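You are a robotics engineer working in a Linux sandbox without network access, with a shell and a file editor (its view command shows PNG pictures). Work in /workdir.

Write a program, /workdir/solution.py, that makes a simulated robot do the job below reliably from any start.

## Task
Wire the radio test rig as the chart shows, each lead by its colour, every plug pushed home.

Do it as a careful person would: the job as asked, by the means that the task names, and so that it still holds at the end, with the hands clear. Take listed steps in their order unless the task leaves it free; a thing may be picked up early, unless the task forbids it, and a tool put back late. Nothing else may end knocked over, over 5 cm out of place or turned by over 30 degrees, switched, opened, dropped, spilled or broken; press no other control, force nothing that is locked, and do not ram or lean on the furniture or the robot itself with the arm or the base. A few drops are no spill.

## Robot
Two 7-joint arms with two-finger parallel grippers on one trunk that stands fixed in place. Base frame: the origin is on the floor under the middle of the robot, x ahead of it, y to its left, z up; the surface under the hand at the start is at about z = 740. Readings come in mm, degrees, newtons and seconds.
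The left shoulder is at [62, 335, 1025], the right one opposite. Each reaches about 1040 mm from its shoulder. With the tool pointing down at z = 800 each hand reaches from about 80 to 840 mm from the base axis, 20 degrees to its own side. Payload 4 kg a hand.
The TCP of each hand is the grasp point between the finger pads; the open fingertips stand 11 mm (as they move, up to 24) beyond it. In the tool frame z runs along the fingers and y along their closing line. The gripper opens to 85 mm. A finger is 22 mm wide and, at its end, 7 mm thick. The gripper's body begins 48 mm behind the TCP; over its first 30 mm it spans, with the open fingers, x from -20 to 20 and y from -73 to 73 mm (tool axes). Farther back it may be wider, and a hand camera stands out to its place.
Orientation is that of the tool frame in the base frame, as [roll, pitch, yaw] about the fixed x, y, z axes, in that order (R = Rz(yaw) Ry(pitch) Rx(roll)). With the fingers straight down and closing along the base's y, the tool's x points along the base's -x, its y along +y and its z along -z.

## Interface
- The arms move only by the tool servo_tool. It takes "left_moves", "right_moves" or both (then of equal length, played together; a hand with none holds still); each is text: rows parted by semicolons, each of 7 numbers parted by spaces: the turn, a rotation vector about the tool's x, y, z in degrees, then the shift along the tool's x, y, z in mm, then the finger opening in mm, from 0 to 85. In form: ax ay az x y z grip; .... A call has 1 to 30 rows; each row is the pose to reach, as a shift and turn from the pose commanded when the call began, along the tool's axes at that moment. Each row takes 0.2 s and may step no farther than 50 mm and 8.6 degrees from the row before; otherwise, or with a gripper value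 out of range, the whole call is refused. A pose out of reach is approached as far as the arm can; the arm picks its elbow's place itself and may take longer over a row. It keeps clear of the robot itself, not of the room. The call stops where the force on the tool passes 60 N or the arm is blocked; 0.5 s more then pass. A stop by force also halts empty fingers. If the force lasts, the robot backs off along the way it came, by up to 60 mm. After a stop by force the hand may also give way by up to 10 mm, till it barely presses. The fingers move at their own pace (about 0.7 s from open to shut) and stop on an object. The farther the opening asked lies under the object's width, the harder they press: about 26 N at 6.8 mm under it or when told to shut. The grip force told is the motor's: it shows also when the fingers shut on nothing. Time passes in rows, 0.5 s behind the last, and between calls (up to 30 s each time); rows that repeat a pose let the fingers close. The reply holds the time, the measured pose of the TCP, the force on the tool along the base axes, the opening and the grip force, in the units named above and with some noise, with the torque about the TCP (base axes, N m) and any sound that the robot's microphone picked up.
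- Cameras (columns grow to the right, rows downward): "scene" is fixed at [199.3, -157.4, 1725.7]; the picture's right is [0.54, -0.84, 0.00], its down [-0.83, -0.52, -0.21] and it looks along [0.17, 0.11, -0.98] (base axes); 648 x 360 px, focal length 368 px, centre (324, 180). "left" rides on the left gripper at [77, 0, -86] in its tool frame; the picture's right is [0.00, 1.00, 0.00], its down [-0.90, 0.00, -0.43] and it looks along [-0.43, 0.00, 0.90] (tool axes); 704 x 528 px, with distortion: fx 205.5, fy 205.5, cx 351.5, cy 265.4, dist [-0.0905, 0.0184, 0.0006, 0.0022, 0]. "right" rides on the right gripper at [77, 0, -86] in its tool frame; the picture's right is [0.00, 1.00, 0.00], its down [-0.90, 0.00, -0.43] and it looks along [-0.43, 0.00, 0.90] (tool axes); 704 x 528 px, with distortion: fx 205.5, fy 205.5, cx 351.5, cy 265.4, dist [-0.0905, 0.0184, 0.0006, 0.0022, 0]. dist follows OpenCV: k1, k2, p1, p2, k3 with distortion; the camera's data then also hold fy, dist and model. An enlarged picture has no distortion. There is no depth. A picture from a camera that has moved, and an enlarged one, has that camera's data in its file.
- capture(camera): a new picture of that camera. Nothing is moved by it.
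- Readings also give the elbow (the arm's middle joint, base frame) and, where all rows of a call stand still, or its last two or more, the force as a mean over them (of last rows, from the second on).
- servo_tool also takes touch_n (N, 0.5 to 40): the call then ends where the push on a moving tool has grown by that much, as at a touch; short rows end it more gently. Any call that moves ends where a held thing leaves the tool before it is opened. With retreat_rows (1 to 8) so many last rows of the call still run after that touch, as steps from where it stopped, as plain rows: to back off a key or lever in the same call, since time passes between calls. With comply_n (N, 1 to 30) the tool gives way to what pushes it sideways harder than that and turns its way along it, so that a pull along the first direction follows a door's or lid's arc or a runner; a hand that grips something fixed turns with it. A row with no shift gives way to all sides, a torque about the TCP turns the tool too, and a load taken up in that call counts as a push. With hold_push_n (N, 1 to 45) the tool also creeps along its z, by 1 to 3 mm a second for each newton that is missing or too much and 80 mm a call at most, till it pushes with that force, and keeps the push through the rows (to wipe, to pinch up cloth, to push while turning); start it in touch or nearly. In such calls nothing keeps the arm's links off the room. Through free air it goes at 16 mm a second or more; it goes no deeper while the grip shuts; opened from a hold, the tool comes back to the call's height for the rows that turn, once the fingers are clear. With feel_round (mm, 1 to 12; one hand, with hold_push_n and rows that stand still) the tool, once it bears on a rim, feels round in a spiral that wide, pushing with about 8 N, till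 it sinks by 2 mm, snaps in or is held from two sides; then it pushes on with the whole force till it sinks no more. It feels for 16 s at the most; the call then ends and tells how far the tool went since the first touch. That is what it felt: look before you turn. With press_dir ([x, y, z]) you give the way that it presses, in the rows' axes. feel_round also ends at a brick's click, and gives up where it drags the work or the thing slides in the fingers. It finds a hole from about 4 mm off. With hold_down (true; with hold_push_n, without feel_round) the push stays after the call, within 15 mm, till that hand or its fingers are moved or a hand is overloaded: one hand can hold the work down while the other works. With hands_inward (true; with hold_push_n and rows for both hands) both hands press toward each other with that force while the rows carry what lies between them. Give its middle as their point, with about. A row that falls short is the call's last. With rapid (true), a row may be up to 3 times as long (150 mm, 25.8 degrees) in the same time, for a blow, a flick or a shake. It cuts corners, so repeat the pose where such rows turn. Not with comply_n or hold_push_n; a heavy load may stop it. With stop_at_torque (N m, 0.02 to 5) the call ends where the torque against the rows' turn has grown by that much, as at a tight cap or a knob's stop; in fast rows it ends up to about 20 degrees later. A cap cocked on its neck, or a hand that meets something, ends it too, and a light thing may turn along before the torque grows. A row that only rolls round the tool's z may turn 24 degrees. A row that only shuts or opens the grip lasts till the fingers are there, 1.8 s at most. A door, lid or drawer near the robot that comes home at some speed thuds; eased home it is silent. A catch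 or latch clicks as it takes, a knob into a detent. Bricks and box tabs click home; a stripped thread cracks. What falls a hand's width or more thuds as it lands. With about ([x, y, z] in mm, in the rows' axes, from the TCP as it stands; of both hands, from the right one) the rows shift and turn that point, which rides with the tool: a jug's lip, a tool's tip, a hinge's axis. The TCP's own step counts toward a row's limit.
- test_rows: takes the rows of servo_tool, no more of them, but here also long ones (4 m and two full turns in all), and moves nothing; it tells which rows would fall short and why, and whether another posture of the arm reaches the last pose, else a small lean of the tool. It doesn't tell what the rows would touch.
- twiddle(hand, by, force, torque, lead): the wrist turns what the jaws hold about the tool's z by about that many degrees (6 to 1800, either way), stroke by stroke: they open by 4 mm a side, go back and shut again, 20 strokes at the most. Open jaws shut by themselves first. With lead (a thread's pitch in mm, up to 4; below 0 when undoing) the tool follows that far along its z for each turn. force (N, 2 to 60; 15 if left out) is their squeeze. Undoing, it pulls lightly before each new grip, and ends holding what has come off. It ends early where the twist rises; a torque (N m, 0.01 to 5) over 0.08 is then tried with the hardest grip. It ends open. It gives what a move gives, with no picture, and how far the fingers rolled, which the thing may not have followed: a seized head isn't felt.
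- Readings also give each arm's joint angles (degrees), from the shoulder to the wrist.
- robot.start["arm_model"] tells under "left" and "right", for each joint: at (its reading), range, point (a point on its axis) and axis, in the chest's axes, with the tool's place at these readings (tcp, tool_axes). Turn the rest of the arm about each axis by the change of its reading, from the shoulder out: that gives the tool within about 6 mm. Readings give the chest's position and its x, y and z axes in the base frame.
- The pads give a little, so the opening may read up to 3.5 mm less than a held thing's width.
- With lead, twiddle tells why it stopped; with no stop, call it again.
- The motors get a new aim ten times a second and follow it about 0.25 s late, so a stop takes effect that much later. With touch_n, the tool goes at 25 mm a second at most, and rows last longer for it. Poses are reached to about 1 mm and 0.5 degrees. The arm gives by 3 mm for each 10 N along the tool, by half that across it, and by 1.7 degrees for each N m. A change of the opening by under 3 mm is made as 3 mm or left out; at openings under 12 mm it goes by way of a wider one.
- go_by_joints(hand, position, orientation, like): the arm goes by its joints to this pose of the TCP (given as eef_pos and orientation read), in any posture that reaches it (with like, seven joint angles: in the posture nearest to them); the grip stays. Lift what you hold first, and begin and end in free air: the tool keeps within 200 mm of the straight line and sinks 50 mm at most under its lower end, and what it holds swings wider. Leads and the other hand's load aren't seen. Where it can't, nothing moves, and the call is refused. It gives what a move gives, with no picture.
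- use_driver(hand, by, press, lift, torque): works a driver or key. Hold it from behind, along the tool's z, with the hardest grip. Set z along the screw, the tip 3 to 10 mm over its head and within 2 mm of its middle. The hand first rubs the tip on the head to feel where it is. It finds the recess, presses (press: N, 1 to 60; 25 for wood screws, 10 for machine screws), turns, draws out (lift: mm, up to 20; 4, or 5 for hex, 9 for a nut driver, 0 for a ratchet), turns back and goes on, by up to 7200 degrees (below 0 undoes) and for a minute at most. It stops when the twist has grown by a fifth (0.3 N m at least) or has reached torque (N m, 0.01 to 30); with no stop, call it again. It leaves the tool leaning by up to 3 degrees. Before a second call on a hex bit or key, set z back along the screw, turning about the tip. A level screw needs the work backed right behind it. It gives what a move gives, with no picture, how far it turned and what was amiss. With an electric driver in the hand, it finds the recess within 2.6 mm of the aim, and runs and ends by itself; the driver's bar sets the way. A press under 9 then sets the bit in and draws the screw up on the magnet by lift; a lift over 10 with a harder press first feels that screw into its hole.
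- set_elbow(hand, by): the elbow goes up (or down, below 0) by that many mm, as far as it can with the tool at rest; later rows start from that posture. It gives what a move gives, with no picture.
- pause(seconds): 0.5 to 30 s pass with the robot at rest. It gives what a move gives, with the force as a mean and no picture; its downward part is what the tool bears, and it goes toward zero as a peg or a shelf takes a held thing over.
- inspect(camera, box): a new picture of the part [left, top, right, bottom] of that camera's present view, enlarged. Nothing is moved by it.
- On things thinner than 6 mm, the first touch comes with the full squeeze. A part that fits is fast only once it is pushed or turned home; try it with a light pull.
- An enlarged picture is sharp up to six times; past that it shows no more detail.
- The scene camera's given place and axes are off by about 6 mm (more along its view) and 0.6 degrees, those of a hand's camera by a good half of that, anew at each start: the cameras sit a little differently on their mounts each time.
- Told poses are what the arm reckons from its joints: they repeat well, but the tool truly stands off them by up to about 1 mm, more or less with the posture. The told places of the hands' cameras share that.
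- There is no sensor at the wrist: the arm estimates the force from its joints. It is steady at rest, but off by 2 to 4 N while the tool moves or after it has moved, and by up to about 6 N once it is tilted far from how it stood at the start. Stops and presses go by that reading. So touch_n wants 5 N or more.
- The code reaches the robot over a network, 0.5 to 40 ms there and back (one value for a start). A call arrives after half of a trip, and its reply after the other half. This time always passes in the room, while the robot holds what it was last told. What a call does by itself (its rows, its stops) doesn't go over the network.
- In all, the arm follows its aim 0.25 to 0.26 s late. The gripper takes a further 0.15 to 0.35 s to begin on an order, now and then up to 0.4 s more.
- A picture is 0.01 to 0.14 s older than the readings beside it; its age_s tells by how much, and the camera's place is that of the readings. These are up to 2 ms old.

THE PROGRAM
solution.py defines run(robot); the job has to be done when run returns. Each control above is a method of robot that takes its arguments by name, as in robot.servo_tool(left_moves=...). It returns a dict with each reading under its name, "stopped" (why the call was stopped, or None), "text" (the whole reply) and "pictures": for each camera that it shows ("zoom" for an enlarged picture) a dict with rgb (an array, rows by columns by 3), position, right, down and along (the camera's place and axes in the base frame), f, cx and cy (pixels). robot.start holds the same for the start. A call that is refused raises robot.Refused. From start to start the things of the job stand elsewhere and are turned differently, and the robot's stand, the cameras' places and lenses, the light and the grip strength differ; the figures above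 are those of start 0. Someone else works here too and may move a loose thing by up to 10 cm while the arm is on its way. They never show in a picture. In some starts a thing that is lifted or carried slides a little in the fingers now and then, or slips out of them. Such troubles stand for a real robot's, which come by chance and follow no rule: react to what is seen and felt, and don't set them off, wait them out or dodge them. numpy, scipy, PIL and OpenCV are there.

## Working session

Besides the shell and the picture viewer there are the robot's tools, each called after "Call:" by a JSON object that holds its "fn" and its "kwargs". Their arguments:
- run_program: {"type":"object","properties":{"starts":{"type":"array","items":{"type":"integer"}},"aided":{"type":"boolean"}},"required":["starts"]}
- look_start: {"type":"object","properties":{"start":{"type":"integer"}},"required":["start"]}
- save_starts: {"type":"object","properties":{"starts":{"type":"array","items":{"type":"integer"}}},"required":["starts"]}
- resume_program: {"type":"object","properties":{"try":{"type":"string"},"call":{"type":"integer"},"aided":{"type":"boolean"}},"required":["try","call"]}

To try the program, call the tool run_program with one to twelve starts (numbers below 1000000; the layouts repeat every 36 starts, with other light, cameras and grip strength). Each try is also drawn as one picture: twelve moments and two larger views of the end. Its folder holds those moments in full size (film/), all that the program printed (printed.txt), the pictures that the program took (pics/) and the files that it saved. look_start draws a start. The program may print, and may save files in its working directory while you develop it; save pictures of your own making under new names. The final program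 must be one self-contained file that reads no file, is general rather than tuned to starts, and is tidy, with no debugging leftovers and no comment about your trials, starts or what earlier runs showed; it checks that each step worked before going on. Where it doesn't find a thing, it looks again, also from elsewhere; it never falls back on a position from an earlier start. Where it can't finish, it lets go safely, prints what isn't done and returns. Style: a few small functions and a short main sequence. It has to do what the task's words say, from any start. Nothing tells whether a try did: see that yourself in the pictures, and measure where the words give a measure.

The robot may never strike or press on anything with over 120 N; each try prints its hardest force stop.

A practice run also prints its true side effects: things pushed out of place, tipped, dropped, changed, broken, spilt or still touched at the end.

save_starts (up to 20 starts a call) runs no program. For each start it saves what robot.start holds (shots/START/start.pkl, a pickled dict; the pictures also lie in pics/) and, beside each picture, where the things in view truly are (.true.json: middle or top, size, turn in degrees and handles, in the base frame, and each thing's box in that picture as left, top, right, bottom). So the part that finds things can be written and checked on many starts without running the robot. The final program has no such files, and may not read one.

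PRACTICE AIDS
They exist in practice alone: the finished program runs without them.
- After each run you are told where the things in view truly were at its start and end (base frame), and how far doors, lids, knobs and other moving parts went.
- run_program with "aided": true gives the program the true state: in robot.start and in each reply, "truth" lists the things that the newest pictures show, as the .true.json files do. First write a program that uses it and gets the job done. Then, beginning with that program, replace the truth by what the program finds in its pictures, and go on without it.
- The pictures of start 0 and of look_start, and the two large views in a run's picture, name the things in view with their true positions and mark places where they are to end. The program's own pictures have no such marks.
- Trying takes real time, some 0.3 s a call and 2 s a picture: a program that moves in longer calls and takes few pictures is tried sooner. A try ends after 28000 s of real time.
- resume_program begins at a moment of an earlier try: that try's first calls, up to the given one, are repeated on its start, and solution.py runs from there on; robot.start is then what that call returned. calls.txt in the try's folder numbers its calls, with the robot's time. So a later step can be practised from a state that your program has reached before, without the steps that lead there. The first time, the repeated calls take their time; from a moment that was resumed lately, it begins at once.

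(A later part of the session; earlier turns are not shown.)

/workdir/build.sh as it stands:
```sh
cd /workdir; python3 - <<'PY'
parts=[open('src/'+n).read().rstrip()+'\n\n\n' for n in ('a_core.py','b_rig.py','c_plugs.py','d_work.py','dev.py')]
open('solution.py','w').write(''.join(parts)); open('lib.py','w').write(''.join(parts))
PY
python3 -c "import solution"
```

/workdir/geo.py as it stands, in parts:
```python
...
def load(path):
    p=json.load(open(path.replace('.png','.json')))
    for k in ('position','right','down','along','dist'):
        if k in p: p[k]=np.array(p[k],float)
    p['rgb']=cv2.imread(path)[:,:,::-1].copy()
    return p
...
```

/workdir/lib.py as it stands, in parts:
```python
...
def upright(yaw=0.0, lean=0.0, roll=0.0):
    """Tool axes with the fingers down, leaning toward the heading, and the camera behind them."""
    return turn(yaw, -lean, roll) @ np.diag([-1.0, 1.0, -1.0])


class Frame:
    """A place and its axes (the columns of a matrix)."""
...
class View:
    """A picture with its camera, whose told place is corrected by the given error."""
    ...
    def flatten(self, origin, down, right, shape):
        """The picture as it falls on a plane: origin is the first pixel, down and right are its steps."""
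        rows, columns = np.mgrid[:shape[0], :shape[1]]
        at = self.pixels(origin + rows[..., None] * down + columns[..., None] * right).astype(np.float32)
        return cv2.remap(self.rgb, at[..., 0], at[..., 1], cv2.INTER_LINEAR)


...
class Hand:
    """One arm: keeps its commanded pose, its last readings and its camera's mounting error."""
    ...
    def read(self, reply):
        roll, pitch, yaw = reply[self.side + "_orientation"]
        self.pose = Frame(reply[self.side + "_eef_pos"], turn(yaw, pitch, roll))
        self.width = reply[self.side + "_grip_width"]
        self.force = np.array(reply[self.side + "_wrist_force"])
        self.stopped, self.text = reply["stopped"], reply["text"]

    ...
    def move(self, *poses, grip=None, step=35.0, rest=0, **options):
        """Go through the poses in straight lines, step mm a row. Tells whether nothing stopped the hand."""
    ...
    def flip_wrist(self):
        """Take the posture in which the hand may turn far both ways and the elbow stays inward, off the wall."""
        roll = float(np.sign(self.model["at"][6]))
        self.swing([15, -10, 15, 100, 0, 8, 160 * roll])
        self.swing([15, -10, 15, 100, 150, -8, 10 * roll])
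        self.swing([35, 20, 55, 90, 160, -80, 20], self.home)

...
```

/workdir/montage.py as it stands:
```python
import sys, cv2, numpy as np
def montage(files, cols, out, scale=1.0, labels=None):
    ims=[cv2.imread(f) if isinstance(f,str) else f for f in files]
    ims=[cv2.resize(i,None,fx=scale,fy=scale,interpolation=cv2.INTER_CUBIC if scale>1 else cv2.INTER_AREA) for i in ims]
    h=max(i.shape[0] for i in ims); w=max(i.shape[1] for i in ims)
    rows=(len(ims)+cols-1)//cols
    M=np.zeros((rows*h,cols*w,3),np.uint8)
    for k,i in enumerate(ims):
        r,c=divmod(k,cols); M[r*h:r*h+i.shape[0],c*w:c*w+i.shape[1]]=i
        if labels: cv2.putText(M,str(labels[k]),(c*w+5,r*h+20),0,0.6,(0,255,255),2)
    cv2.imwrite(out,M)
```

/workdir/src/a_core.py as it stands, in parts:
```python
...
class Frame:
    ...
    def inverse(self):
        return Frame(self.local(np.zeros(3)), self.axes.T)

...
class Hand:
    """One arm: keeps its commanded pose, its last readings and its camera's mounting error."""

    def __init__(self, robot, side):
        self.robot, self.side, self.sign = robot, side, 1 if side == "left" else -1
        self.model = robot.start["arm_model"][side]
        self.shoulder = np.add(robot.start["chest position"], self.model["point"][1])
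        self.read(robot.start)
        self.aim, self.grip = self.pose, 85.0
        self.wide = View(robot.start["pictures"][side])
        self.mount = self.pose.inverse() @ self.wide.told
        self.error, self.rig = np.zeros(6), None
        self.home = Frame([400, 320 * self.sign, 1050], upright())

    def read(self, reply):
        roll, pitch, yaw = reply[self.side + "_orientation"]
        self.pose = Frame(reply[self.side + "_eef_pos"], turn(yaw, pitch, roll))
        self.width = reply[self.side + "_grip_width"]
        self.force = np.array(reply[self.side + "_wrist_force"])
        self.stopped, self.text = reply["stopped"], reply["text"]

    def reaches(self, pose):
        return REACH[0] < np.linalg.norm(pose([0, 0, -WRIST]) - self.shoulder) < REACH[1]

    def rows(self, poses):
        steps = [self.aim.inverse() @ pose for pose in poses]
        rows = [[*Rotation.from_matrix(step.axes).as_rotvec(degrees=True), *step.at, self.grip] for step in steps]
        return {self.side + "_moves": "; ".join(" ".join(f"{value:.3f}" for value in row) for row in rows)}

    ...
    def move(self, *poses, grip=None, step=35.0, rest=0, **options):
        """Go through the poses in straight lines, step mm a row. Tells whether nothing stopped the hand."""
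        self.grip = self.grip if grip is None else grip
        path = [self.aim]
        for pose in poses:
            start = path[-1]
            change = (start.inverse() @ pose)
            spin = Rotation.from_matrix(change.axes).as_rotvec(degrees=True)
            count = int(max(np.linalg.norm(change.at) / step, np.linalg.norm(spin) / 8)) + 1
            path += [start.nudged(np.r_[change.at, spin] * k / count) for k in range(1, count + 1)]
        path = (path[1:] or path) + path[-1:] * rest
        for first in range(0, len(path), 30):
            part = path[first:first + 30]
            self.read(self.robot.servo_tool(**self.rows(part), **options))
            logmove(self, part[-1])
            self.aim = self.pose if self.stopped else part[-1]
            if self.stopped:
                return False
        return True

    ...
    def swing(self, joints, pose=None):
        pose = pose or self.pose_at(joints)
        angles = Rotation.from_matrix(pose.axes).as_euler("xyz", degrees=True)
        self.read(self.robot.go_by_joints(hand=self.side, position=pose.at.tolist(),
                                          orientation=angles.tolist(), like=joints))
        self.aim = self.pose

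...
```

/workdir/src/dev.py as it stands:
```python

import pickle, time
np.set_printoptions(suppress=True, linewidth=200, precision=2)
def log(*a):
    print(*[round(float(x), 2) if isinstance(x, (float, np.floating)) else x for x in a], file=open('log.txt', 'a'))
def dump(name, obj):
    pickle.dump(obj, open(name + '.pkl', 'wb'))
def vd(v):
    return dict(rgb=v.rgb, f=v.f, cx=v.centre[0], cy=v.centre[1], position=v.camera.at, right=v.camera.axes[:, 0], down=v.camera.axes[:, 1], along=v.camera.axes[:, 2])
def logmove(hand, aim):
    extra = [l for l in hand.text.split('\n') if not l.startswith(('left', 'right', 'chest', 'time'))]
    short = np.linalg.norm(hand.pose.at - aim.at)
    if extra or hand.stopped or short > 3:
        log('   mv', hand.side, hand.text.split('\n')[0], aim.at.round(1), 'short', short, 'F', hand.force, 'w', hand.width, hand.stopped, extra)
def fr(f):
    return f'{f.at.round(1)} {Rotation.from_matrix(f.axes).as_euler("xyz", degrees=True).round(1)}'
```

View /workdir/runs/012_start5/film.png

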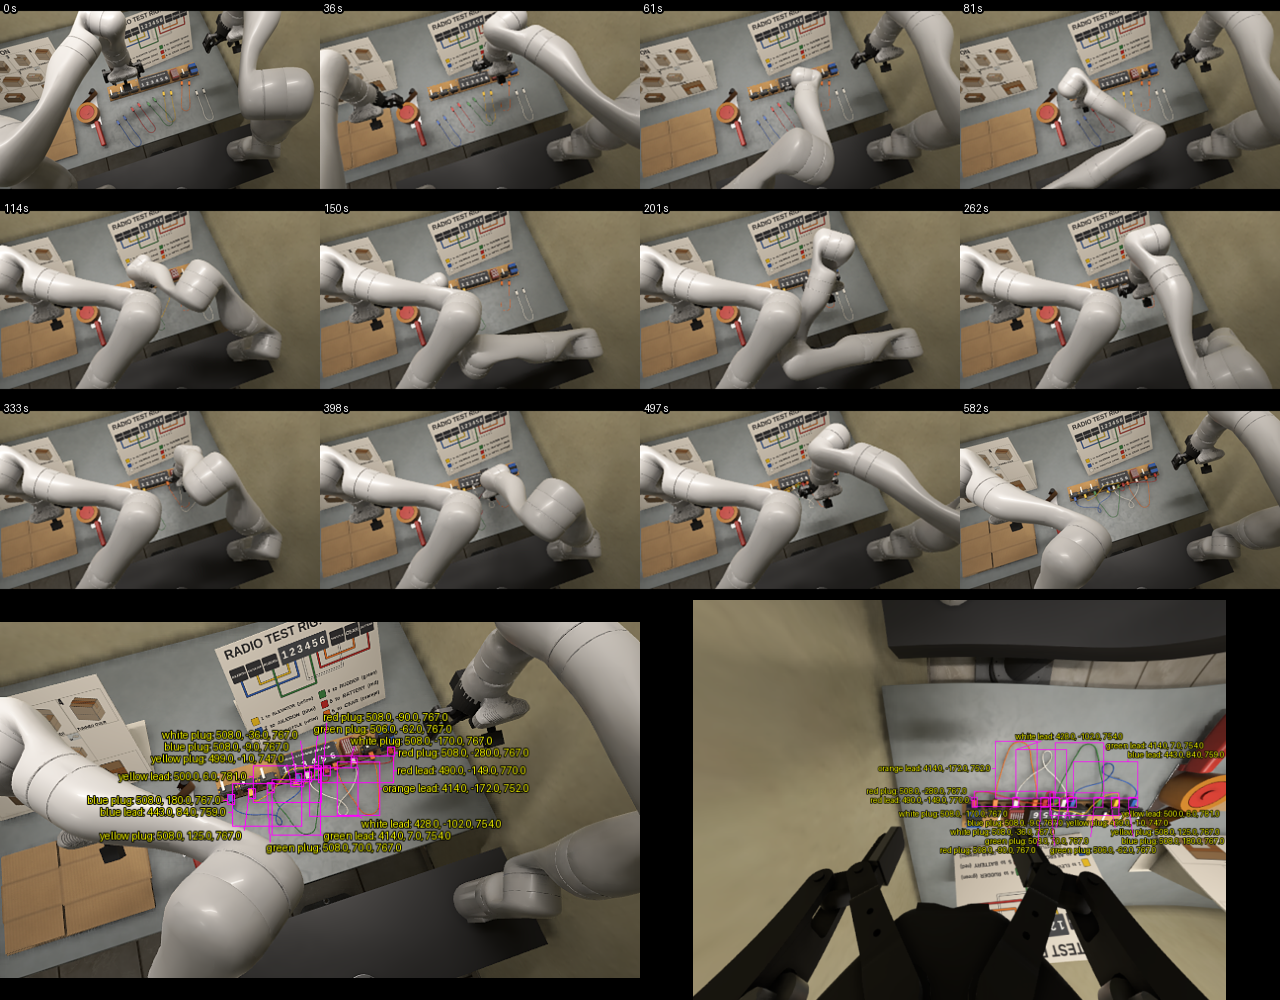

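```bash
cd /workdir && cat fk.py | head -40; python3 -c "
import pickle,numpy as np
np.set_printoptions(suppress=True,precision=1,linewidth=200)
for s in range(0,36,4):
    D=pickle.load(open(f'shots/{s}/start.pkl','rb'))
    print(s,D['left_joint angles'],D['right_joint angles'],D['left_elbow'],D['right_elbow'],D['chest position'])
m=D['arm_model']['right']
for k in m: print(k,np.array(m[k]).round(2).tolist())
"; for s in 0 10 64; do echo == $s; grep "short" runs/012_start$s/log.txt | awk '{for(i=1;i<=NF;i++) if($i=="short" && $(i+1)+0>6 && $0 !~ /snap/ && $1=="mv") print}' | cut -c1-170; done
```

```text
import numpy as np, pickle
from scipy.spatial.transform import Rotation as Rot
def fk(start, side, q):
    m=start['arm_model'][side]
    p,R=np.array(m['tcp'],float),np.array(m['tool_axes'],float).T
    pts=np.array(m['point'],float)
    for i in range(6,-1,-1):
        T=Rot.from_rotvec(np.array(m['axis'][i])*(q[i]-m['at'][i]),degrees=True).as_matrix()
        o=np.array(m['point'][i]); p=o+T@(p-o); R=T@R; pts[i:]=o+(pts[i:]-o)@T.T
    c=np.array(start['chest position'])
    return p+c,R,pts+c
0 [16.5, 25.2, -25.2, 80.3, 10.7, 76.9, 137.9] [-43.3, 20.0, -65.0, 84.1, 18.1, 87.2, 158.7] [231.1, 285.9, 1407.1] [155.1, -432.2, 1422.0] [0.1, 0.1, 1024.8]
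4 [-5.3, 23.7, -30.8, 80.8, 12.1, 78.7, 154.3] [-26.2, 22.4, -51.0, 85.3, 17.5, 80.6, 154.5] [224.9, 352.1, 1410.9] [195.9, -406.0, 1416.1] [-0.1, 0.1, 1024.7]
8 [0.3, 31.7, -36.2, 75.9, 18.5, 78.2, 143.8] [-26.5, 22.2, -51.3, 84.5, 17.3, 81.6, 154.7] [278.1, 334.9, 1385.1] [194.9, -406.0, 1416.1] [-0.0, 0.0, 1024.7]
12 [19.9, 22.5, -19.9, 70.2, 7.5, 88.5, 141.4] [36.6, 23.3, 66.2, 91.7, -21.6, 79.2, -148.0] [211.0, 281.0, 1414.0] [204.0, -235.0, 1409.2] [0.0, 0.0, 1024.8]
16 [24.0, 23.6, -16.4, 66.4, 6.5, 90.8, 141.0] [24.1, 20.3, 51.0, 93.1, -16.4, 74.6, -150.5] [215.1, 267.0, 1411.0] [201.0, -275.0, 1418.0] [0.2, -0.1, 1024.9]
20 [5.4, 30.0, -27.8, 74.4, 13.7, 78.8, 147.3] [24.7, 28.8, 56.3, 87.5, -24.4, 76.6, -146.0] [267.1, 317.2, 1390.8] [252.0, -251.0, 1390.8] [0.0, 0.0, 1024.8]
24 [0.1, 12.7, -28.3, 84.2, 6.1, 84.5, 151.7] [-15.7, 30.8, -54.9, 77.1, 24.9, 84.5, 142.4] [150.0, 335.9, 1436.0] [261.2, -395.0, 1389.0] [0.1, -0.0, 1024.7]
28 [47.3, 22.4, -1.3, 68.4, 0.5, 89.2, 131.4] [25.7, 17.4, 57.8, 93.5, -15.0, 77.4, -145.7] [172.9, 216.1, 1413.9] [180.9, -281.1, 1425.1] [-0.1, 0.0, 1024.9]
32 [17.9, 23.4, -21.9, 78.7, 8.7, 79.4, 140.2] [-28.0, 17.2, -46.1, 82.4, 12.4, 85.6, 162.2] [219.1, 284.8, 1412.0] [163.0, -393.0, 1427.9] [-0.2, -0.0, 1024.8]
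at [-27.97, 17.2, -46.08, 82.43, 12.37, 85.63, 162.18]
range [[-175.0, 175.0], [-126.0, 126.0], [-175.0, 175.0], [2.0, 145.0], [-175.0, 175.0], [-117.0, 117.0], [-175.0, 175.0]]
point [[60.0, -330.0, -128.4], [57.5, -334.7, 0.0], [109.4, -369.6, 201.0], [162.6, -392.8, 403.3], [358.6, -323.4, 388.5], [459.2, -291.0, 380.3], [459.0, -291.0, 212.9]]
axis [[0.0, 0.0, 1.0], [0.47, 0.88, 0.0], [-0.26, 0.14, -0.96], [-0.28, 0.94, 0.21], [-0.95, -0.3, 0.08], [-0.31, 0.95, -0.0], [0.0, 0.0, 1.0]]
== 0
   mv left time_s: 75.6 [ 461.4 -256.8  855.6] short 135.97 F [ 0.  -0.7  0.5] w 85.1 None []
   mv left time_s: 78.6 [489.3  74.4 848.7] short 166.57 F [-0.8 -0.5  0.7] w 85.1 None []
   mv left time_s: 81.5 [ 400.  320. 1050.] short 200.03 F [ 0.  -1.1 -0.1] w 85.1 None []
   mv left time_s: 446.5 [ 400.  320. 1050.] short 199.79 F [-1.2 -0.4 -0.8] w 85.1 None []
== 10
   mv left time_s: 428.4 [709.4  17.4 790.7] short 11.14 F [-1.5 -1.2  1.6] w 12.0 stopped in row 10 (left hand): the force on the tool changed by as much as was asked; t
   mv left time_s: 460.2 [715.2  17.8 790.9] short 13.72 F [-2.9  0.   3. ] w 12.0 stopped in row 10 (left hand): the force on the tool changed by as much as was asked; t
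   mv left time_s: 491.0 [716.9  17.6 790.8] short 16.3 F [-2.9  1.   2.4] w 12.4 stopped in row 9 (left hand): the force on the tool changed by as much as was asked; the
   mv left time_s: 522.8 [713.3  17.6 791.9] short 17.14 F [-5.5 -0.5  0.1] w 12.0 stopped in row 9 (left hand): the force on the tool changed by as much as was asked; th
   mv left time_s: 523.5 [698.5   9.1 793.6] short 8.03 F [ 0.1 -0.2  1.5] w 12.0 None []
   mv left time_s: 526.9 [661.3  17.7 791.9] short 7.48 F [-0.4  0.   1.6] w 12.0 None []
   mv left time_s: 528.2 [661.3  17.7 771.9] short 7.86 F [-0.7 -0.5  1.8] w 12.0 None []
   mv left time_s: 529.3 [661.3  17.7 771.9] short 8.36 F [ 0.3 -0.6  1.4] w 19.9 None []
   mv left time_s: 530.9 [661.3  17.7 840. ] short 8.08 F [ 1.  -0.3  1.8] w 19.9 None []
   mv left time_s: 539.0 [654.4  28.9 817.8] short 7.54 F [ 0.6 -0.2  1.3] w 19.9 None []
   mv left time_s: 540.5 [655.4  29.  783.8] short 8.36 F [ 0.8 -0.7  0.5] w 19.9 None []
   mv left time_s: 542.0 [655.4  29.  767.8] short 9.05 F [ 0.4 -0.2  2.2] w 19.9 stopped in row 4 (left hand): the force on the tool changed by as much as was asked; the
== 64
   mv left time_s: 65.6 [ 412.8 -148.7  820.8] short 15.13 F [ 2.   0.2 -0.4] w 85.3 None []
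   mv left time_s: 67.7 [ 422.  -138.4  840.7] short 10.19 F [ 1.7 -1.6 -2.4] w 85.3 None []
   mv left time_s: 69.6 [ 445.  -127.   846.9] short 6.66 F [ 1.5 -0.2 -1.5] w 85.3 None []
   mv left time_s: 71.6 [ 444.9 -171.4  846.9] short 18.54 F [ 1.2  0.5 -1. ] w 85.3 None []
   mv left time_s: 72.6 [ 411.1 -305.3  854.7] short 122.94 F [ 0.9 -0.5 -1. ] w 85.3 None []
   mv left time_s: 75.6 [437.5  25.5 847.8] short 164.02 F [ 1.2 -1.2  0.4] w 85.3 None []
   mv left time_s: 80.3 [ 400.  320. 1050.] short 241.75 F [ 1.9  0.3 -2.1] w 85.3 None []
   mv right time_s: 338.3 [ 391.1 -186.1  767.8] short 8.07 F [-0.5  3.1  1.3] w 20.4 stopped in row 4 (right hand): the force on the tool changed by as much as was asked
   mv right time_s: 351.1 [ 390.8 -186.2  767.8] short 6.84 F [ 0.3  1.6 -0.1] w 19.6 stopped in row 4 (right hand): the force on the tool changed by as much as was asked
   mv right time_s: 362.9 [ 391.  -186.5  767.8] short 7.24 F [-2.1  1.8  1. ] w 19.6 stopped in row 4 (right hand): the force on the tool changed by as much as was asked
   mv right time_s: 375.9 [ 390.8 -187.1  767.8] short 7.14 F [-0.1  2.8  1.9] w 20.0 stopped in row 4 (right hand): the force on the tool changed by as much as was asked
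   mv right time_s: 388.4 [ 390.9 -187.1  767.8] short 6.95 F [ 0.1  1.2 -0.1] w 20.0 stopped in row 4 (right hand): the force on the tool changed by as much as was asked
   mv right time_s: 402.2 [ 390.9 -187.6  767.8] short 7.17 F [-1.4  3.7  0.4] w 20.0 stopped in row 4 (right hand): the force on the tool changed by as much as was asked
   mv right time_s: 415.7 [ 390.9 -188.   767.8] short 6.96 F [-1.9  1.6  0.7] w 20.0 stopped in row 4 (right hand): the force on the tool changed by as much as was asked
   mv right time_s: 428.0 [ 391.2 -188.2  767.8] short 7.05 F [-0.1  4.3  2.7] w 20.0 stopped in row 4 (right hand): the force on the tool changed by as much as was asked
   mv right time_s: 439.8 [ 390.4 -188.7  767.8] short 7.16 F [-1.6  2.4  2.3] w 20.0 stopped in row 4 (right hand): the force on the tool changed by as much as was asked
   mv right time_s: 454.1 [ 394.  -193.5  767.8] short 6.85 F [-2.1  0.8  2.1] w 20.0 stopped in row 4 (right hand): the force on the tool changed by as much as was asked
   mv right time_s: 468.5 [ 393.9 -193.4  767.8] short 6.76 F [-1.3  3.6  1.5] w 19.6 stopped in row 4 (right hand): the force on the tool changed by as much as was asked
   mv right time_s: 482.4 [ 393.6 -193.4  767.8] short 6.64 F [-1.   1.6  1.2] w 20.4 stopped in row 4 (right hand): the force on the tool changed by as much as was asked
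   mv left time_s: 485.4 [ 400.  320. 1050.] short 241.48 F [ 0.5  0.3 -0.9] w 85.3 None []Traceback (most recent call last):
  File "<string>", line 8, in <module>
    for k in m: print(k,np.array(m[k]).round(2).tolist())
                        ~~~~~~~~~~~~~~~~~~~~^^^
numpy._core._exceptions._UFuncOutputCastingError: Cannot cast ufunc 'multiply' output from dtype('float64') to dtype('bool') with casting rule 'same_kind'
```

```bash
cd /workdir && cat > exp.sh <<'EOF'
cd /workdir; cp lib.py solution.py; cat $1 >> solution.py
EOF
cat > e1.py <<'EOF'
def run(robot):
    hands = [Hand(robot, "left"), Hand(robot, "right")]
    last = {}
    def rd(self, reply, _o=Hand.read):
        _o(self, reply); self.q = np.array(reply[self.side + "_joint angles"]); self.el = np.array(reply[self.side + "_elbow"]); self.t = reply['time_s']
    Hand.read = rd
    for h in hands: h.flip_wrist()
    def show(h, tag): print(tag, h.side[0], h.t, h.q.round(0), h.el.round(0), round(np.linalg.norm(h.pose.at - h.aim.at), 1))
    for h in hands[::-1]:
        s = h.sign
        show(h, 'home')
        for k in range(3):
            h.move(rest=9); show(h, 'rest')
        for k in range(2):
            for p, yaw, lean in (([350, -90, 1035], 0, 0), ([460, -100, 880], -10, 8), ([480, 100 if s > 0 else -250, 880], 0, 14)):
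                h.move(Frame(p, upright(yaw, lean)), rest=1); show(h, str(p))
                if k:
                    r = robot.set_elbow(hand=h.side, by=200); h.read(r); show(h, '   up')
        print(r['text'][-300:])
        h.move(h.home); show(h, 'home')
EOF
sh exp.sh e1.py
```

```text
(no output)
```

Call:
{"fn": "run_program", "kwargs": {"starts": [0]}}

```text
start 0: the program ran to its end; ended at 86 s after 32 calls; force stops 0; side effects: none; picture: runs/013_start0/film.png
truly, at the start (base frame, mm): yellow lead middle [389.0, -154.0, 742.0]; yellow plug middle [479.0, -112.0, 744.0], turned -77.0 degrees; yellow plug middle [489.0, -153.0, 744.0], turned -77.0 degrees; blue lead middle [341.0, 141.0, 742.0]; blue plug middle [440.0, 156.0, 744.0], turned -94.0 degrees; blue plug middle [438.0, 114.0, 744.0], turned -94.0 degrees; white lead middle [328.0, -333.0, 742.0]; white plug middle [424.0, -304.0, 744.0], turned -85.0 degrees; white plug middle [428.0, -346.0, 744.0], turned -85.0 degrees; green lead middle [331.0, -77.0, 742.0]; green plug middle [425.0, -51.0, 744.0], turned -80.0 degrees; green plug middle [432.0, -93.0, 744.0], turned -80.0 degrees; red lead middle [261.0, -80.0, 742.0]; red plug middle [360.0, -64.0, 744.0], turned -93.0 degrees; red plug middle [358.0, -106.0, 744.0], turned -93.0 degrees; orange lead middle [319.0, -182.0, 743.0]
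truly, at the end (base frame, mm): yellow lead middle [389.0, -154.0, 742.0]; yellow plug middle [479.0, -112.0, 744.0], turned -77.0 degrees; yellow plug middle [489.0, -153.0, 744.0], turned -77.0 degrees; blue lead middle [341.0, 141.0, 742.0]; blue plug middle [440.0, 156.0, 744.0], turned -94.0 degrees; blue plug middle [438.0, 114.0, 744.0], turned -94.0 degrees; white lead middle [328.0, -333.0, 742.0]; white plug middle [424.0, -304.0, 744.0], turned -85.0 degrees; white plug middle [428.0, -346.0, 744.0], turned -85.0 degrees; green lead middle [331.0, -77.0, 742.0]; green plug middle [425.0, -51.0, 744.0], turned -80.0 degrees; green plug middle [432.0, -93.0, 744.0], turned -80.0 degrees; red lead middle [261.0, -80.0, 742.0]; red plug middle [360.0, -64.0, 744.0], turned -93.0 degrees; red plug middle [358.0, -106.0, 744.0], turned -93.0 degrees; orange lead middle [319.0, -182.0, 743.0]
50, -90, 1035] r 42.5 [ 77.  12.  47.  98. 171. -74. -29.] [  88. -239. 1435.] 0.9
[460, -100, 880] r 44.4 [ 63.  33.  44. 105. 155. -46. -18.] [ 170. -127. 1377.] 1.0
[480, -250, 880] r 46.1 [ 42.  23.  39. 120. 154. -30.  14.] [ 190. -220. 1410.] 0.8
[350, -90, 1035] r 48.4 [ 76.  12.  46.  98. 171. -74. -29.] [  89. -241. 1435.] 0.9
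   up r 49.3 [ 76.  12.  46.  98. 170. -74. -29.] [  89. -241. 1435.] 0.8
[460, -100, 880] r 51.2 [ 62.  32.  42. 105. 156. -46. -20.] [ 173. -132. 1379.] 0.6
   up r 52.7 [ 48.  28.  21. 105. 173. -42. -35.] [ 199. -183. 1394.] 1.2
[480, -250, 880] r 55.2 [ 40.  23.  35. 119. 157. -29.  10.] [ 192. -228. 1411.] 0.6
   up r 56.5 [ 30.  21.  22. 119. 168. -28.  -0.] [ 197. -257. 1416.] 0.9
th: 85.1
right_gripper_force: 0.0
right_joint angles: [30.1, 21.4, 22.3, 119.0, 167.9, -27.7, -0.4]
right_elbow: [197.0, -256.9, 1416.1]
right hand out of reach, approached as far as the arm can: row 1
chest position: [0.1, 0.1, 1024.8]
chest axes: [[1.0, 0.0, 0.0], [0.0, 1.0, 0.0], [0.0, 0.0, 1.0]]
home r 58.2 [ 45.   5.  49. 102. 175. -74.   5.] [  96. -305. 1443.] 0.7
home l 16.1 [ 49.   6.  52. 102. 176. -74.   5.] [  96.  301. 1443.] 0.0
rest l 60.7 [ 48.   6.  52. 102. 176. -74.   5.] [  97.  301. 1443.] 0.3
rest l 63.2 [ 48.   6.  52. 102. 176. -74.   5.] [  97.  301. 1443.] 0.3
rest l 65.8 [ 48.   6.  52. 102. 176. -74.   5.] [  97.  301. 1443.] 0.3
[350, -90, 1035] l 68.9 [ 77.  31.  38.  71. 161. -84. -40.] [ 118.  116. 1382.] 1.3
[460, -100, 880] l 70.8 [ 68.  44.  34.  78. 157. -58. -22.] [ 178.   57. 1322.] 1.2
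[480, 100, 880] l 72.7 [ 63.  31.  43. 108. 156. -37.  -9.] [ 166.  135. 1382.] 1.1
[350, -90, 1035] l 75.0 [ 80.  32.  45.  72. 158. -84. -38.] [ 106.  107. 1378.] 1.3
   up l 76.8 [ 63.  28.  13.  71. 174. -81. -50.] [ 157.  154. 1394.] 2.1
[460, -100, 880] l 78.8 [ 68.  45.  34.  78. 157. -58. -22.] [ 178.   56. 1322.] 1.2
   up l 80.3 [ 57.  42.  14.  78. 174. -55. -34.] [ 217.   96. 1337.] 1.5
[480, 100, 880] l 82.2 [ 63.  31.  42. 108. 156. -37.  -9.] [ 168.  137. 1383.] 0.5
   up l 83.2 [ 59.  30.  37. 108. 160. -36. -14.] [ 174.  150. 1388.] 0.7
e: [0.8, 0.9, -0.8]
right_moment: [-0.22, 0.18, 0.17]
right_grip_width: 85.1
right_gripper_force: 0.2
right_joint angles: [45.2, 5.4, 48.8, 101.9, 175.3, -74.4, 4.7]
right_elbow: [97.0, -304.0, 1443.2]
chest position: [0.1, 0.1, 1024.8]
chest axes: [[1.0, 0.0, 0.0], [0.0, 1.0, 0.0], [0.0, 0.0, 1.0]]
home l 85.7 [ 47.   6.  51. 102. 175. -75.   5.] [  98.  300. 1443.] 0.5
```

```bash
cd /workdir && cat > t_wall.py <<'EOF'
import pickle,cv2,numpy as np
from lib import *
from montage import montage
ims=[]
for s in (10,12,20,28,5,0):
    D=pickle.load(open(f'shots/{s}/start.pkl','rb'))
    V=View(D['pictures']['scene'])
    top=V.flatten(np.array([1100.,500,740]),np.array([-2.,0,0]),np.array([0,-2.,0]),(500,620))[:,:,::-1].copy()
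    for y in (-400,-450,-500,-550,-600):
        cv2.line(top,((500-y)//2,0),((500-y)//2,500),(0,255,255) if y==-500 else (255,255,0),1)
    ims.append(top)
montage(ims,3,'v/a.png',1,labels=[10,12,20,28,5,0])
EOF
python3 t_wall.py
```

```text
(no output)
```

View /workdir/v/a.png

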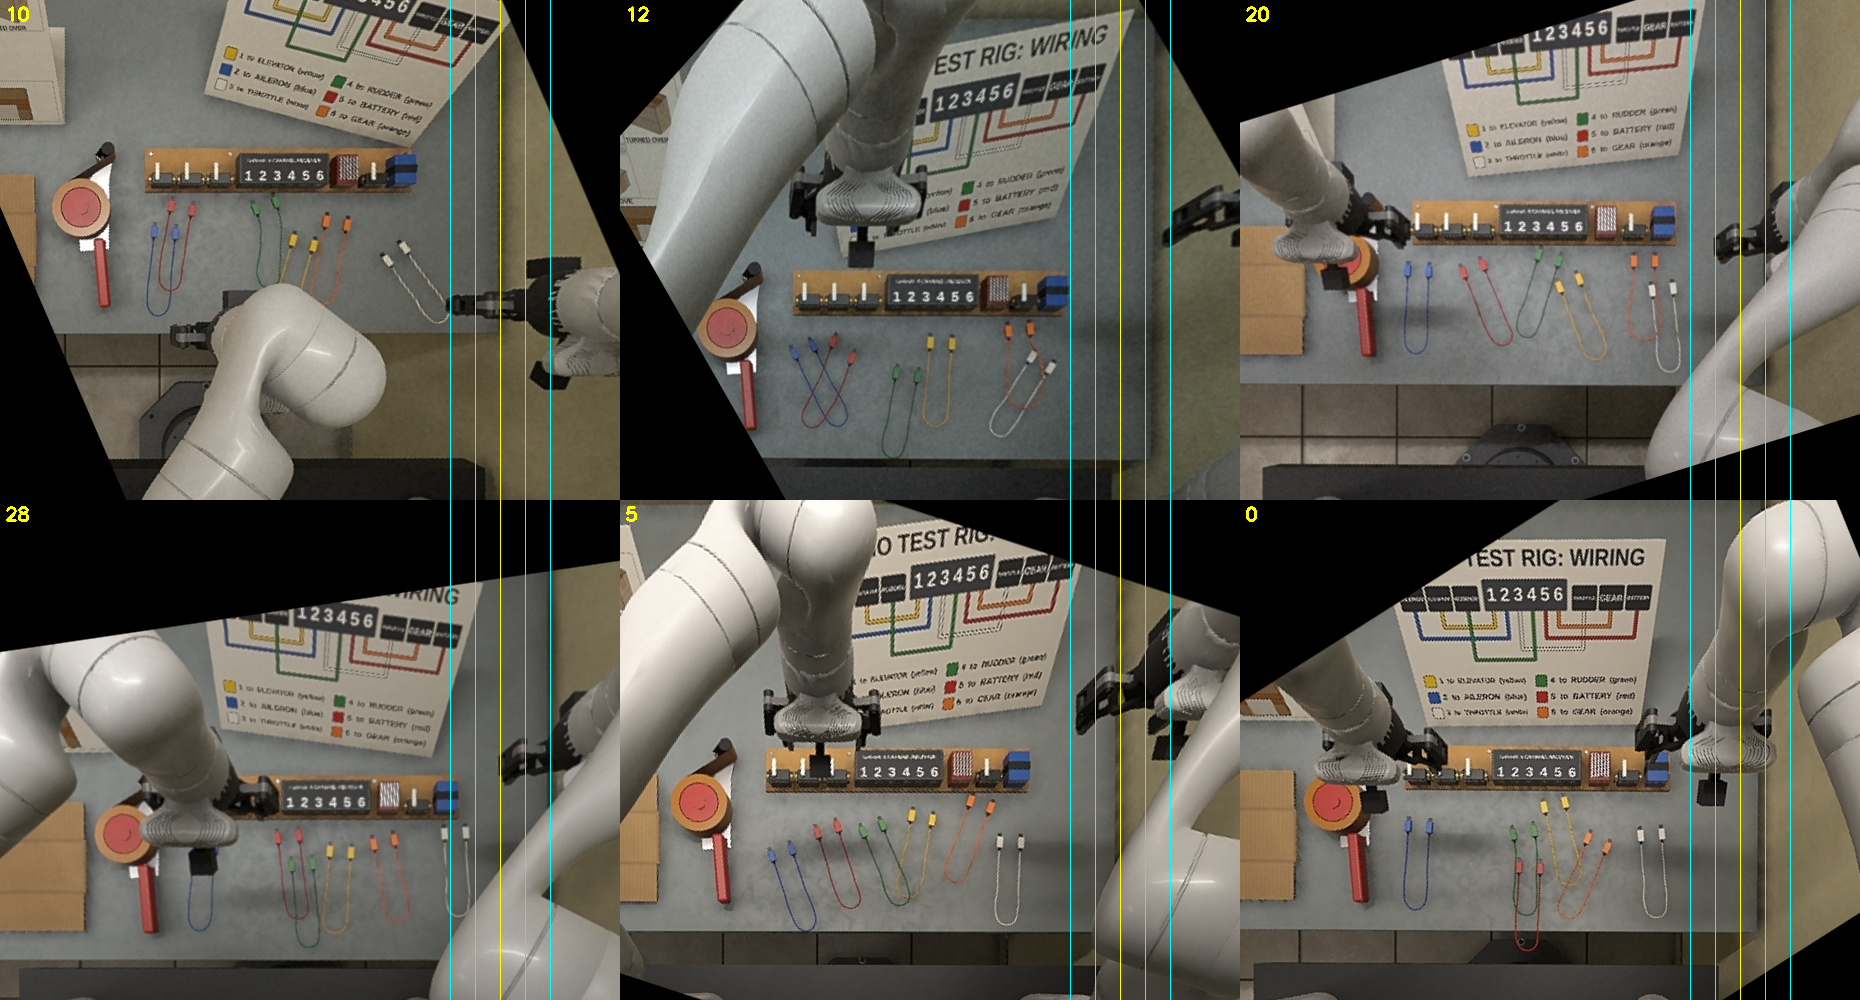

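```bash
cd /workdir && cat > e2.py <<'EOF'
def run(robot):
    hands = [Hand(robot, "left"), Hand(robot, "right")]
    def rd(self, reply, _o=Hand.read):
        _o(self, reply); self.q = np.array(reply[self.side + "_joint angles"]); self.el = np.array(reply[self.side + "_elbow"]); self.t = reply['time_s']
    Hand.read = rd
    def show(h, tag): log(tag, h.side[0], h.t, h.q.round(0), h.el.round(0), round(np.linalg.norm(h.pose.at - h.aim.at), 1))
    for h in hands:
        h.home = Frame([400, 300 * h.sign, 1050], upright())
        roll = float(np.sign(h.model["at"][6]))
        h.swing([15, -10, 15, 100, 0, 8, 160 * roll]); show(h, 'a')
        h.swing([15, -10, 15, 100, -150, -8, -10 * roll]); show(h, 'b')
        h.swing([-15, 10, -30, 95, -168, -80, -20], h.home); show(h, 'c')
    R = [([350,-90,1035],0,0),([460,-100,830],-10,8),([505,125,830],0,14),([350,-90,1035],0,0),([420,100,830],30,26),([480,-280,830],0,26),([400,-300,830],37,8),([400,-300,830],-37,8),([400,-300,830],100,8),([400,-300,830],-100,8),
         ([550,-90,1035],0,0),([680,-280,830],0,8),([580,-300,830],37,8),([680,100,830],0,20),([680,-280,830],0,20),([300,-260,830],0,2),([300,-60,830],0,2),([300,-190,1035],0,0),([300,50,830],-40,8)]
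    L = [([350,-10,1035],0,0),([460,100,830],-10,8),([440,-150,830],0,14),([300,-110,1035],0,0),([300,60,830],30,8),([480,180,830],0,8),([400,200,830],100,8),([400,200,830],-100,8),([550,-10,1035],0,0),([690,180,830],0,8),([690,-80,830],0,20),([320,-150,830],37,8),([320,-150,830],-37,8)]
    for h, P in ((hands[1], R), (hands[0], L)):
        for p, yaw, lean in P:
            f = Frame(p, upright(yaw, lean))
            t = robot.test_rows(**h.rows([f]))['text']
            h.move(f, rest=1); show(h, f'{p} {yaw} {lean} {h.reaches(f)} {t[:12]}')
        h.move(h.home); show(h, 'home')
EOF
sh exp.sh e2.py
```

```text
(no output)
```

Call:
{"fn": "run_program", "kwargs": {"starts": [10]}}

```text
start 10: the program ran to its end; ended at 121 s after 72 calls; force stops 0; side effects: none; picture: runs/014_start10/film.png
truly, at the start (base frame, mm): yellow lead middle [518.0, -75.0, 742.0]; yellow plug middle [618.0, -80.0, 744.0], turned -105.0 degrees; yellow plug middle [607.0, -121.0, 744.0], turned -105.0 degrees; blue lead middle [536.0, 182.0, 742.0]; blue plug middle [635.0, 193.0, 744.0], turned -96.0 degrees; blue plug middle [631.0, 152.0, 744.0], turned -96.0 degrees; white lead middle [512.0, -339.0, 742.0]; white plug middle [577.0, -263.0, 744.0], turned -53.0 degrees; white plug middle [603.0, -297.0, 744.0], turned -53.0 degrees; green lead middle [590.0, -35.0, 742.0]; green plug middle [680.0, -5.0, 744.0], turned -71.0 degrees; green plug middle [693.0, -44.0, 744.0], turned -71.0 degrees; red lead middle [585.0, 157.0, 742.0]; red plug middle [686.0, 160.0, 744.0], turned -102.0 degrees; red plug middle [677.0, 119.0, 744.0], turned -102.0 degrees; orange lead middle [555.0, -149.0, 742.0]
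truly, at the end (base frame, mm): yellow lead middle [518.0, -75.0, 742.0]; yellow plug middle [618.0, -80.0, 744.0], turned -105.0 degrees; yellow plug middle [607.0, -121.0, 744.0], turned -105.0 degrees; blue lead middle [536.0, 182.0, 742.0]; blue plug middle [635.0, 193.0, 744.0], turned -96.0 degrees; blue plug middle [631.0, 152.0, 744.0], turned -96.0 degrees; white lead middle [512.0, -339.0, 742.0]; white plug middle [577.0, -263.0, 744.0], turned -53.0 degrees; white plug middle [603.0, -297.0, 744.0], turned -53.0 degrees; green lead middle [590.0, -35.0, 742.0]; green plug middle [680.0, -5.0, 744.0], turned -71.0 degrees; green plug middle [693.0, -44.0, 744.0], turned -71.0 degrees; red lead middle [585.0, 157.0, 742.0]; red plug middle [686.0, 160.0, 744.0], turned -102.0 degrees; red plug middle [677.0, 119.0, 744.0], turned -102.0 degrees; orange lead middle [555.0, -149.0, 742.0]
```

```bash
cd /workdir && cut -c1-200 runs/014_start10/log.txt
```

```text
a l 4.3 [ 18. -10.  18. 100.   2.   9. 158.] [  -8.  358. 1439.] 0.0
b l 13.4 [  19.  -10.   18.  100. -144.   -8.  -16.] [  -8.  360. 1439.] 0.0
c l 17.4 [ -28.    8.  -37.   99. -176.  -74.  -10.] [ 102.  360. 1442.] 0.0
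a r 21.8 [ 13. -10.  13. 100.  -1.   8. 161.] [  -8. -352. 1439.] 0.0
b r 30.9 [  16.  -10.   16.  100. -150.   -8.  -10.] [  -8. -355. 1439.] 0.0
c r 34.9 [ -27.    7.  -36.  100. -176.  -74.  -10.] [ 101. -358. 1443.] 0.0
[350, -90, 1035] 0 0 True every row is r 37.0 [   4.   16.  -46.   96. -168.  -74.  -52.] [ 168. -329. 1432.] 0.7
[460, -100, 830] -10 8 True every row is r 39.1 [  15.   36.  -28.  107. -145.  -40.  -74.] [ 301. -273. 1365.] 1.7
[505, 125, 830] 0 14 True every row is r 41.2 [  38.   53.  -27.   72. -140.  -57.  -75.] [ 328. -130. 1280.] 2.0
[350, -90, 1035] 0 0 True every row is r 43.9 [   4.   15.  -45.   96. -169.  -74.  -51.] [ 167. -329. 1432.] 0.5
[420, 100, 830] 30 26 True every row is r 46.5 [  42.   39.  -21.  107. -114.  -26.  -84.] [ 258. -158. 1354.] 2.1
[480, -280, 830] 0 26 True every row is r 49.4 [   1.   26.  -11.  134.  -56.  -11. -132.] [ 246. -332. 1402.] 0.8
[400, -300, 830] 37 8 True every row is r 51.3 [  16.   23.   20.  130.  -31.   26. -113.] [ 220. -290. 1412.] 1.0
[400, -300, 830] -37 8 True every row is r 54.0 [  56.   34.   64.  131.  -49.   35. -174.] [ 205. -135. 1369.] 0.1
[400, -300, 830] 100 8 True every row is r 58.3 [ 13.  26.  21. 123. -28.  38. -51.] [ 245. -292. 1401.] 0.6
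[400, -300, 830] -100 8 True every row is r 63.2 [  3.  27. -12. 121.  21.  38.  50.] [ 251. -326. 1400.] 1.0
[550, -90, 1035] 0 0 True every row is r 66.5 [  6.  40. -43.  61.  26.  88. 137.] [ 324. -307. 1351.] 1.5
[680, -280, 830] 0 8 True every row is r 69.2 [-13.  54. -37.  73.  37.  56. 151.] [ 388. -412. 1275.] 1.7
   mv right time_s: 70.3 [ 580. -300.  830.] short 65.65 F [-1.  -0.7 -0.8] w 85.2 stopped in row 4 (right hand): the arm was blocked (upper arm on something outside); the commanded pose is now the me
[580, -300, 830] 37 8 True every row is r 70.3 [-18.  52. -41.  82.  40.  52. 161.] [ 369. -437. 1290.] 0.0
   mv right time_s: 73.5 [680. 100. 830.] short 1.7 F [-1.5 -1.1  1.2] w 85.2 None ['the right upper arm leant on something, up to 5 N', 'stops so far: 1']
[680, 100, 830] 0 20 True every row is r 73.5 [ 31.  65. -28.  45.  43.  62. 122.] [ 390. -141. 1205.] 1.7
   mv right time_s: 76.4 [ 680. -280.  830.] short 1.35 F [-1.3 -0.7 -0.3] w 85.2 None ['stops so far: 1']
[680, -280, 830] 0 20 True every row is r 76.4 [-14.  48. -32.  89.  45.  36. 140.] [ 358. -408. 1311.] 1.3
   mv right time_s: 79.3 [ 300. -260.  830.] short 1.73 F [ 0.3 -1.1  1.5] w 85.2 None ['stops so far: 1']
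[300, -260, 830] 0 2 False every row is r 79.3 [-17.  22. -42. 140.  35.  27. 125.] [ 202. -381. 1418.] 1.7
   mv right time_s: 81.2 [300. -60. 830.] short 2.21 F [-1.1 -1.   0.9] w 85.2 None ['stops so far: 1']
[300, -60, 830] 0 2 True every row is r 81.2 [ 22.  32. -38. 120.  34.  38.  97.] [ 264. -256. 1385.] 2.2
   mv right time_s: 83.3 [ 300. -190. 1035.] short 2.37 F [ 0.4 -1.2  0.3] w 85.2 None ['stops so far: 1']
[300, -190, 1035] 0 0 True every row is r 83.3 [-24.  -2. -51. 110.  -2.  72. 154.] [  37. -328. 1445.] 2.4
   mv right time_s: 86.2 [300.  50. 830.] short 2.37 F [-0.1 -1.9  0.1] w 85.2 None ['stops so far: 1']
[300, 50, 830] -40 8 True every row is r 86.2 [ 48.  38. -22. 101.  28.  50.  55.] [ 235. -143. 1359.] 2.4
   mv right time_s: 89.4 [ 400. -300. 1050.] short 2.28 F [-0.5  0.8  0.3] w 85.2 None ['stops so far: 1']
home r 89.4 [-23.   7. -31.  99.   4.  75. 171.] [ 104. -356. 1443.] 2.3
   mv left time_s: 91.9 [ 350.  -10. 1035.] short 0.96 F [ 0.2 -0.8  0.9] w 85.2 None ['stops so far: 1']
[350, -10, 1035] 0 0 True every row is l 91.9 [  21.   26.  -44.   84. -162.  -78.  -66.] [ 228.  274. 1407.] 1.0
   mv left time_s: 94.2 [460. 100. 830.] short 0.75 F [-0.4 -0.3  1.8] w 85.2 None ['stops so far: 1']
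[460, 100, 830] -10 8 True every row is l 94.2 [   8.   37.  -34.  108. -141.  -38.  -56.] [ 310.  300. 1362.] 0.7
   mv left time_s: 96.7 [ 440. -150.  830.] short 1.81 F [0.1 0.1 1. ] w 85.2 None ['stops so far: 1']
[440, -150, 830] 0 14 True every row is l 96.7 [  44.   50.  -26.   77. -140.  -55.  -83.] [ 296.  110. 1295.] 1.8
   mv left time_s: 99.0 [ 300. -110. 1035.] short 1.81 F [-0.3 -0.5  1.7] w 85.2 None ['stops so far: 1']
[300, -110, 1035] 0 0 True every row is l 99.0 [  39.   32.  -40.   72. -160.  -82.  -77.] [ 234.  196. 1384.] 1.8
   mv left time_s: 101.3 [300.  60. 830.] short 1.32 F [ 0.1 -0.8  1.1] w 85.2 None ['stops so far: 1']
[300, 60, 830] 30 8 True every row is l 101.3 [  38.   28.  -22.  121. -148.  -37. -115.] [ 219.  211. 1396.] 1.3
   mv left time_s: 103.5 [480. 180. 830.] short 0.33 F [ 1.3 -1.6  0.6] w 85.2 None ['stops so far: 1']
[480, 180, 830] 0 8 True every row is l 103.5 [  -2.   36.  -33.  111. -142.  -37.  -56.] [ 302.  344. 1369.] 0.3
   mv left time_s: 106.8 [400. 200. 830.] short 1.19 F [ 1.  -0.1  0.5] w 85.2 None ['stops so far: 1']
[400, 200, 830] 100 8 True every row is l 106.8 [  20.   30.   -9.  115. -164.  -41. -141.] [ 256.  265. 1392.] 1.2
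   mv left time_s: 108.7 [400. 200. 830.] short 0.24 F [0.  0.1 0.9] w 85.2 None ['stops so far: 1']
[400, 200, 830] -100 8 True left hand wo l 108.7 [  19.   31.   -4.  112. -175.  -45. -175.] [ 266.  266. 1386.] 0.2
   mv left time_s: 109.4 [ 550.  -10. 1035.] short 330.44 F [-0.1  0.3  0.8] w 85.2 None ['stops so far: 1']
[550, -10, 1035] 0 0 True left hand wo l 109.4 [  18.   31.   -4.  112. -175.  -45. -175.] [ 265.  267. 1387.] 330.4
   mv left time_s: 110.1 [690. 180. 830.] short 299.11 F [ 0.9 -0.6  1.9] w 85.2 None ['stops so far: 1']
[690, 180, 830] 0 8 True left hand wo l 110.1 [  19.   31.   -4.  113. -175.  -44. -175.] [ 267.  265. 1386.] 299.1
   mv left time_s: 112.4 [690. -80. 830.] short 529.9 F [-0.6 -0.9  0.7] w 85.2 None ['stops so far: 1']
[690, -80, 830] 0 20 True every row is l 112.4 [  -3.   48.    1.   80. -169.  -69. -150.] [ 371.  353. 1307.] 529.9
   mv left time_s: 115.0 [ 320. -150.  830.] short 640.56 F [ 0.8 -0.6  0.8] w 85.2 None ['stops so far: 1']
[320, -150, 830] 37 8 True left hand wo l 115.0 [  -0.   82.   -7.    2. -169. -109. -168.] [ 476.  338. 1088.] 640.6
   mv left time_s: 117.7 [ 320. -150.  830.] short 640.7 F [ 0.1 -1.3  0.3] w 85.2 None ['stops so far: 1']
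[320, -150, 830] -37 8 True every row is l 117.7 [  -4.   68.  -23.   36. -149.  -86. -106.] [ 447.  360. 1186.] 640.7
   mv left time_s: 121.4 [ 400.  300. 1050.] short 205.65 F [ 0.3 -0.3  1.8] w 85.2 None ['stops so far: 1']
home l 121.4 [  16.   15.  -27.   88. -175.  -85. -175.] [ 161.  307. 1433.] 205.7
```

```bash
cd /workdir && python3 - <<'EOF'
s=open('/workdir/src/a_core.py').read()
s=s.replace('''        self.aim, self.grip = self.pose, 85.0
''','''        self.grip = 85.0
''')
s=s.replace("self.aim.inverse() @ pose for pose in poses","self.pose.inverse() @ pose for pose in poses")
s=s.replace("path = [self.aim]","path = [self.pose]")
s=s.replace('''            self.aim = self.pose if self.stopped else part[-1]
            if self.stopped:
''','''            if self.stopped or "out of reach" in self.text:
''')
s=s.replace('''        self.aim = self.pose
''','')
s=s.replace('''        self.stopped, self.text''','''        self.joints = np.array(reply[self.side + "_joint angles"])
        self.elbow = np.array(reply[self.side + "_elbow"])
        self.stopped, self.text''')
s=s.replace("keeps its commanded pose, its last readings","keeps its last readings")
open('/workdir/src/a_core.py','w').write(s)
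s=open('/workdir/src/dev.py').read()
i=s.index('def logmove'); j=s.index('def fr(')
s=s[:i]+'''def logmove(hand, aim):
    extra = [l[:90] for l in hand.text.split('\\n') if not l.startswith(('left_', 'right_', 'chest', 'time', 'stops so far', 'stopped', 'heard: snap'))]
    short = np.linalg.norm(hand.pose.at - aim.at)
    if extra or hand.stopped or short > 13:
        log('   mv', hand.side, hand.text.split('\\n')[0][8:], aim.at.round(0), 'short', round(short), 'F', hand.force.round(0), 'w', hand.width, (hand.stopped or '')[15:75], extra, hand.joints.round(0))
'''+s[j:]
open('/workdir/src/dev.py','w').write(s)
EOF
sh build.sh
cat > e3.py <<'EOF'
def run(robot):
    hands = [Hand(robot, "left"), Hand(robot, "right")]
    def show(h, tag): log(tag, h.side[0], h.text.split('\n')[0][8:], h.joints.round(0), h.elbow.round(0))
    h = hands[0]
    roll = float(np.sign(h.model["at"][6]))
    h.swing([15, -10, 15, 100, 0, 8, 160 * roll])
    h.swing([15, -10, 15, 100, -150, -8, -10 * roll])
    h.swing([-15, 10, -30, 95, -168, -80, -20], h.home); show(h, 'c')
    h = hands[1]; h.flip_wrist()
    S = ([350,-90,1035],0,0)
    R = [S,([460,-100,830],-10,14),([505,25,830],0,14),([505,75,830],0,14),([505,125,830],0,14),S,([505,125,830],0,2),S,([420,100,830],30,8),S,([420,100,830],-30,8),([480,-280,830],0,8),([400,-300,830],37,8),([400,-300,830],-37,8),
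         ([550,-90,1035],0,0),([680,-280,830],0,8),([580,-300,830],37,8),([680,100,830],-12,20),([680,-280,830],0,20),([300,-260,830],0,2),([300,-60,830],0,2),([300,-190,1035],0,0),([300,50,830],-40,8),([300,-400,830],0,2),([430,-380,830],0,8),([430,-380,830],0,20)]
    for p, yaw, lean in R:
        f = Frame(p, upright(yaw, lean))
        t = robot.test_rows(**h.rows([f]))['text']
        if not h.move(f, rest=1): 
            show(h, 'FAIL '+t); h.swing([35, 20, 55, 90, 160, -80, 20], h.home)
        show(h, f'{p} {yaw} {lean} {h.reaches(f)} {t[:12]}')
    h.move(h.home); show(h, 'home')
EOF
sh exp.sh e3.py
```

```text
(no output)
```

Call:
{"fn": "run_program", "kwargs": {"starts": [10]}}

```text
start 10: the program ran to its end; ended at 99 s after 59 calls; force stops 0; side effects: none; picture: runs/015_start10/film.png
truly, at the start (base frame, mm): yellow lead middle [518.0, -75.0, 742.0]; yellow plug middle [618.0, -80.0, 744.0], turned -105.0 degrees; yellow plug middle [607.0, -121.0, 744.0], turned -105.0 degrees; blue lead middle [536.0, 182.0, 742.0]; blue plug middle [635.0, 193.0, 744.0], turned -96.0 degrees; blue plug middle [631.0, 152.0, 744.0], turned -96.0 degrees; white lead middle [512.0, -339.0, 742.0]; white plug middle [577.0, -263.0, 744.0], turned -53.0 degrees; white plug middle [603.0, -297.0, 744.0], turned -53.0 degrees; green lead middle [590.0, -35.0, 742.0]; green plug middle [680.0, -5.0, 744.0], turned -71.0 degrees; green plug middle [693.0, -44.0, 744.0], turned -71.0 degrees; red lead middle [585.0, 157.0, 742.0]; red plug middle [686.0, 160.0, 744.0], turned -102.0 degrees; red plug middle [677.0, 119.0, 744.0], turned -102.0 degrees; orange lead middle [555.0, -149.0, 742.0]
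truly, at the end (base frame, mm): yellow lead middle [518.0, -75.0, 742.0]; yellow plug middle [618.0, -80.0, 744.0], turned -105.0 degrees; yellow plug middle [607.0, -121.0, 744.0], turned -105.0 degrees; blue lead middle [536.0, 182.0, 742.0]; blue plug middle [635.0, 193.0, 744.0], turned -96.0 degrees; blue plug middle [631.0, 152.0, 744.0], turned -96.0 degrees; white lead middle [512.0, -339.0, 742.0]; white plug middle [577.0, -263.0, 744.0], turned -53.0 degrees; white plug middle [603.0, -297.0, 744.0], turned -53.0 degrees; green lead middle [590.0, -35.0, 742.0]; green plug middle [680.0, -5.0, 744.0], turned -71.0 degrees; green plug middle [693.0, -44.0, 744.0], turned -71.0 degrees; red lead middle [585.0, 157.0, 742.0]; red plug middle [686.0, 160.0, 744.0], turned -102.0 degrees; red plug middle [677.0, 119.0, 744.0], turned -102.0 degrees; orange lead middle [555.0, -149.0, 742.0]
```

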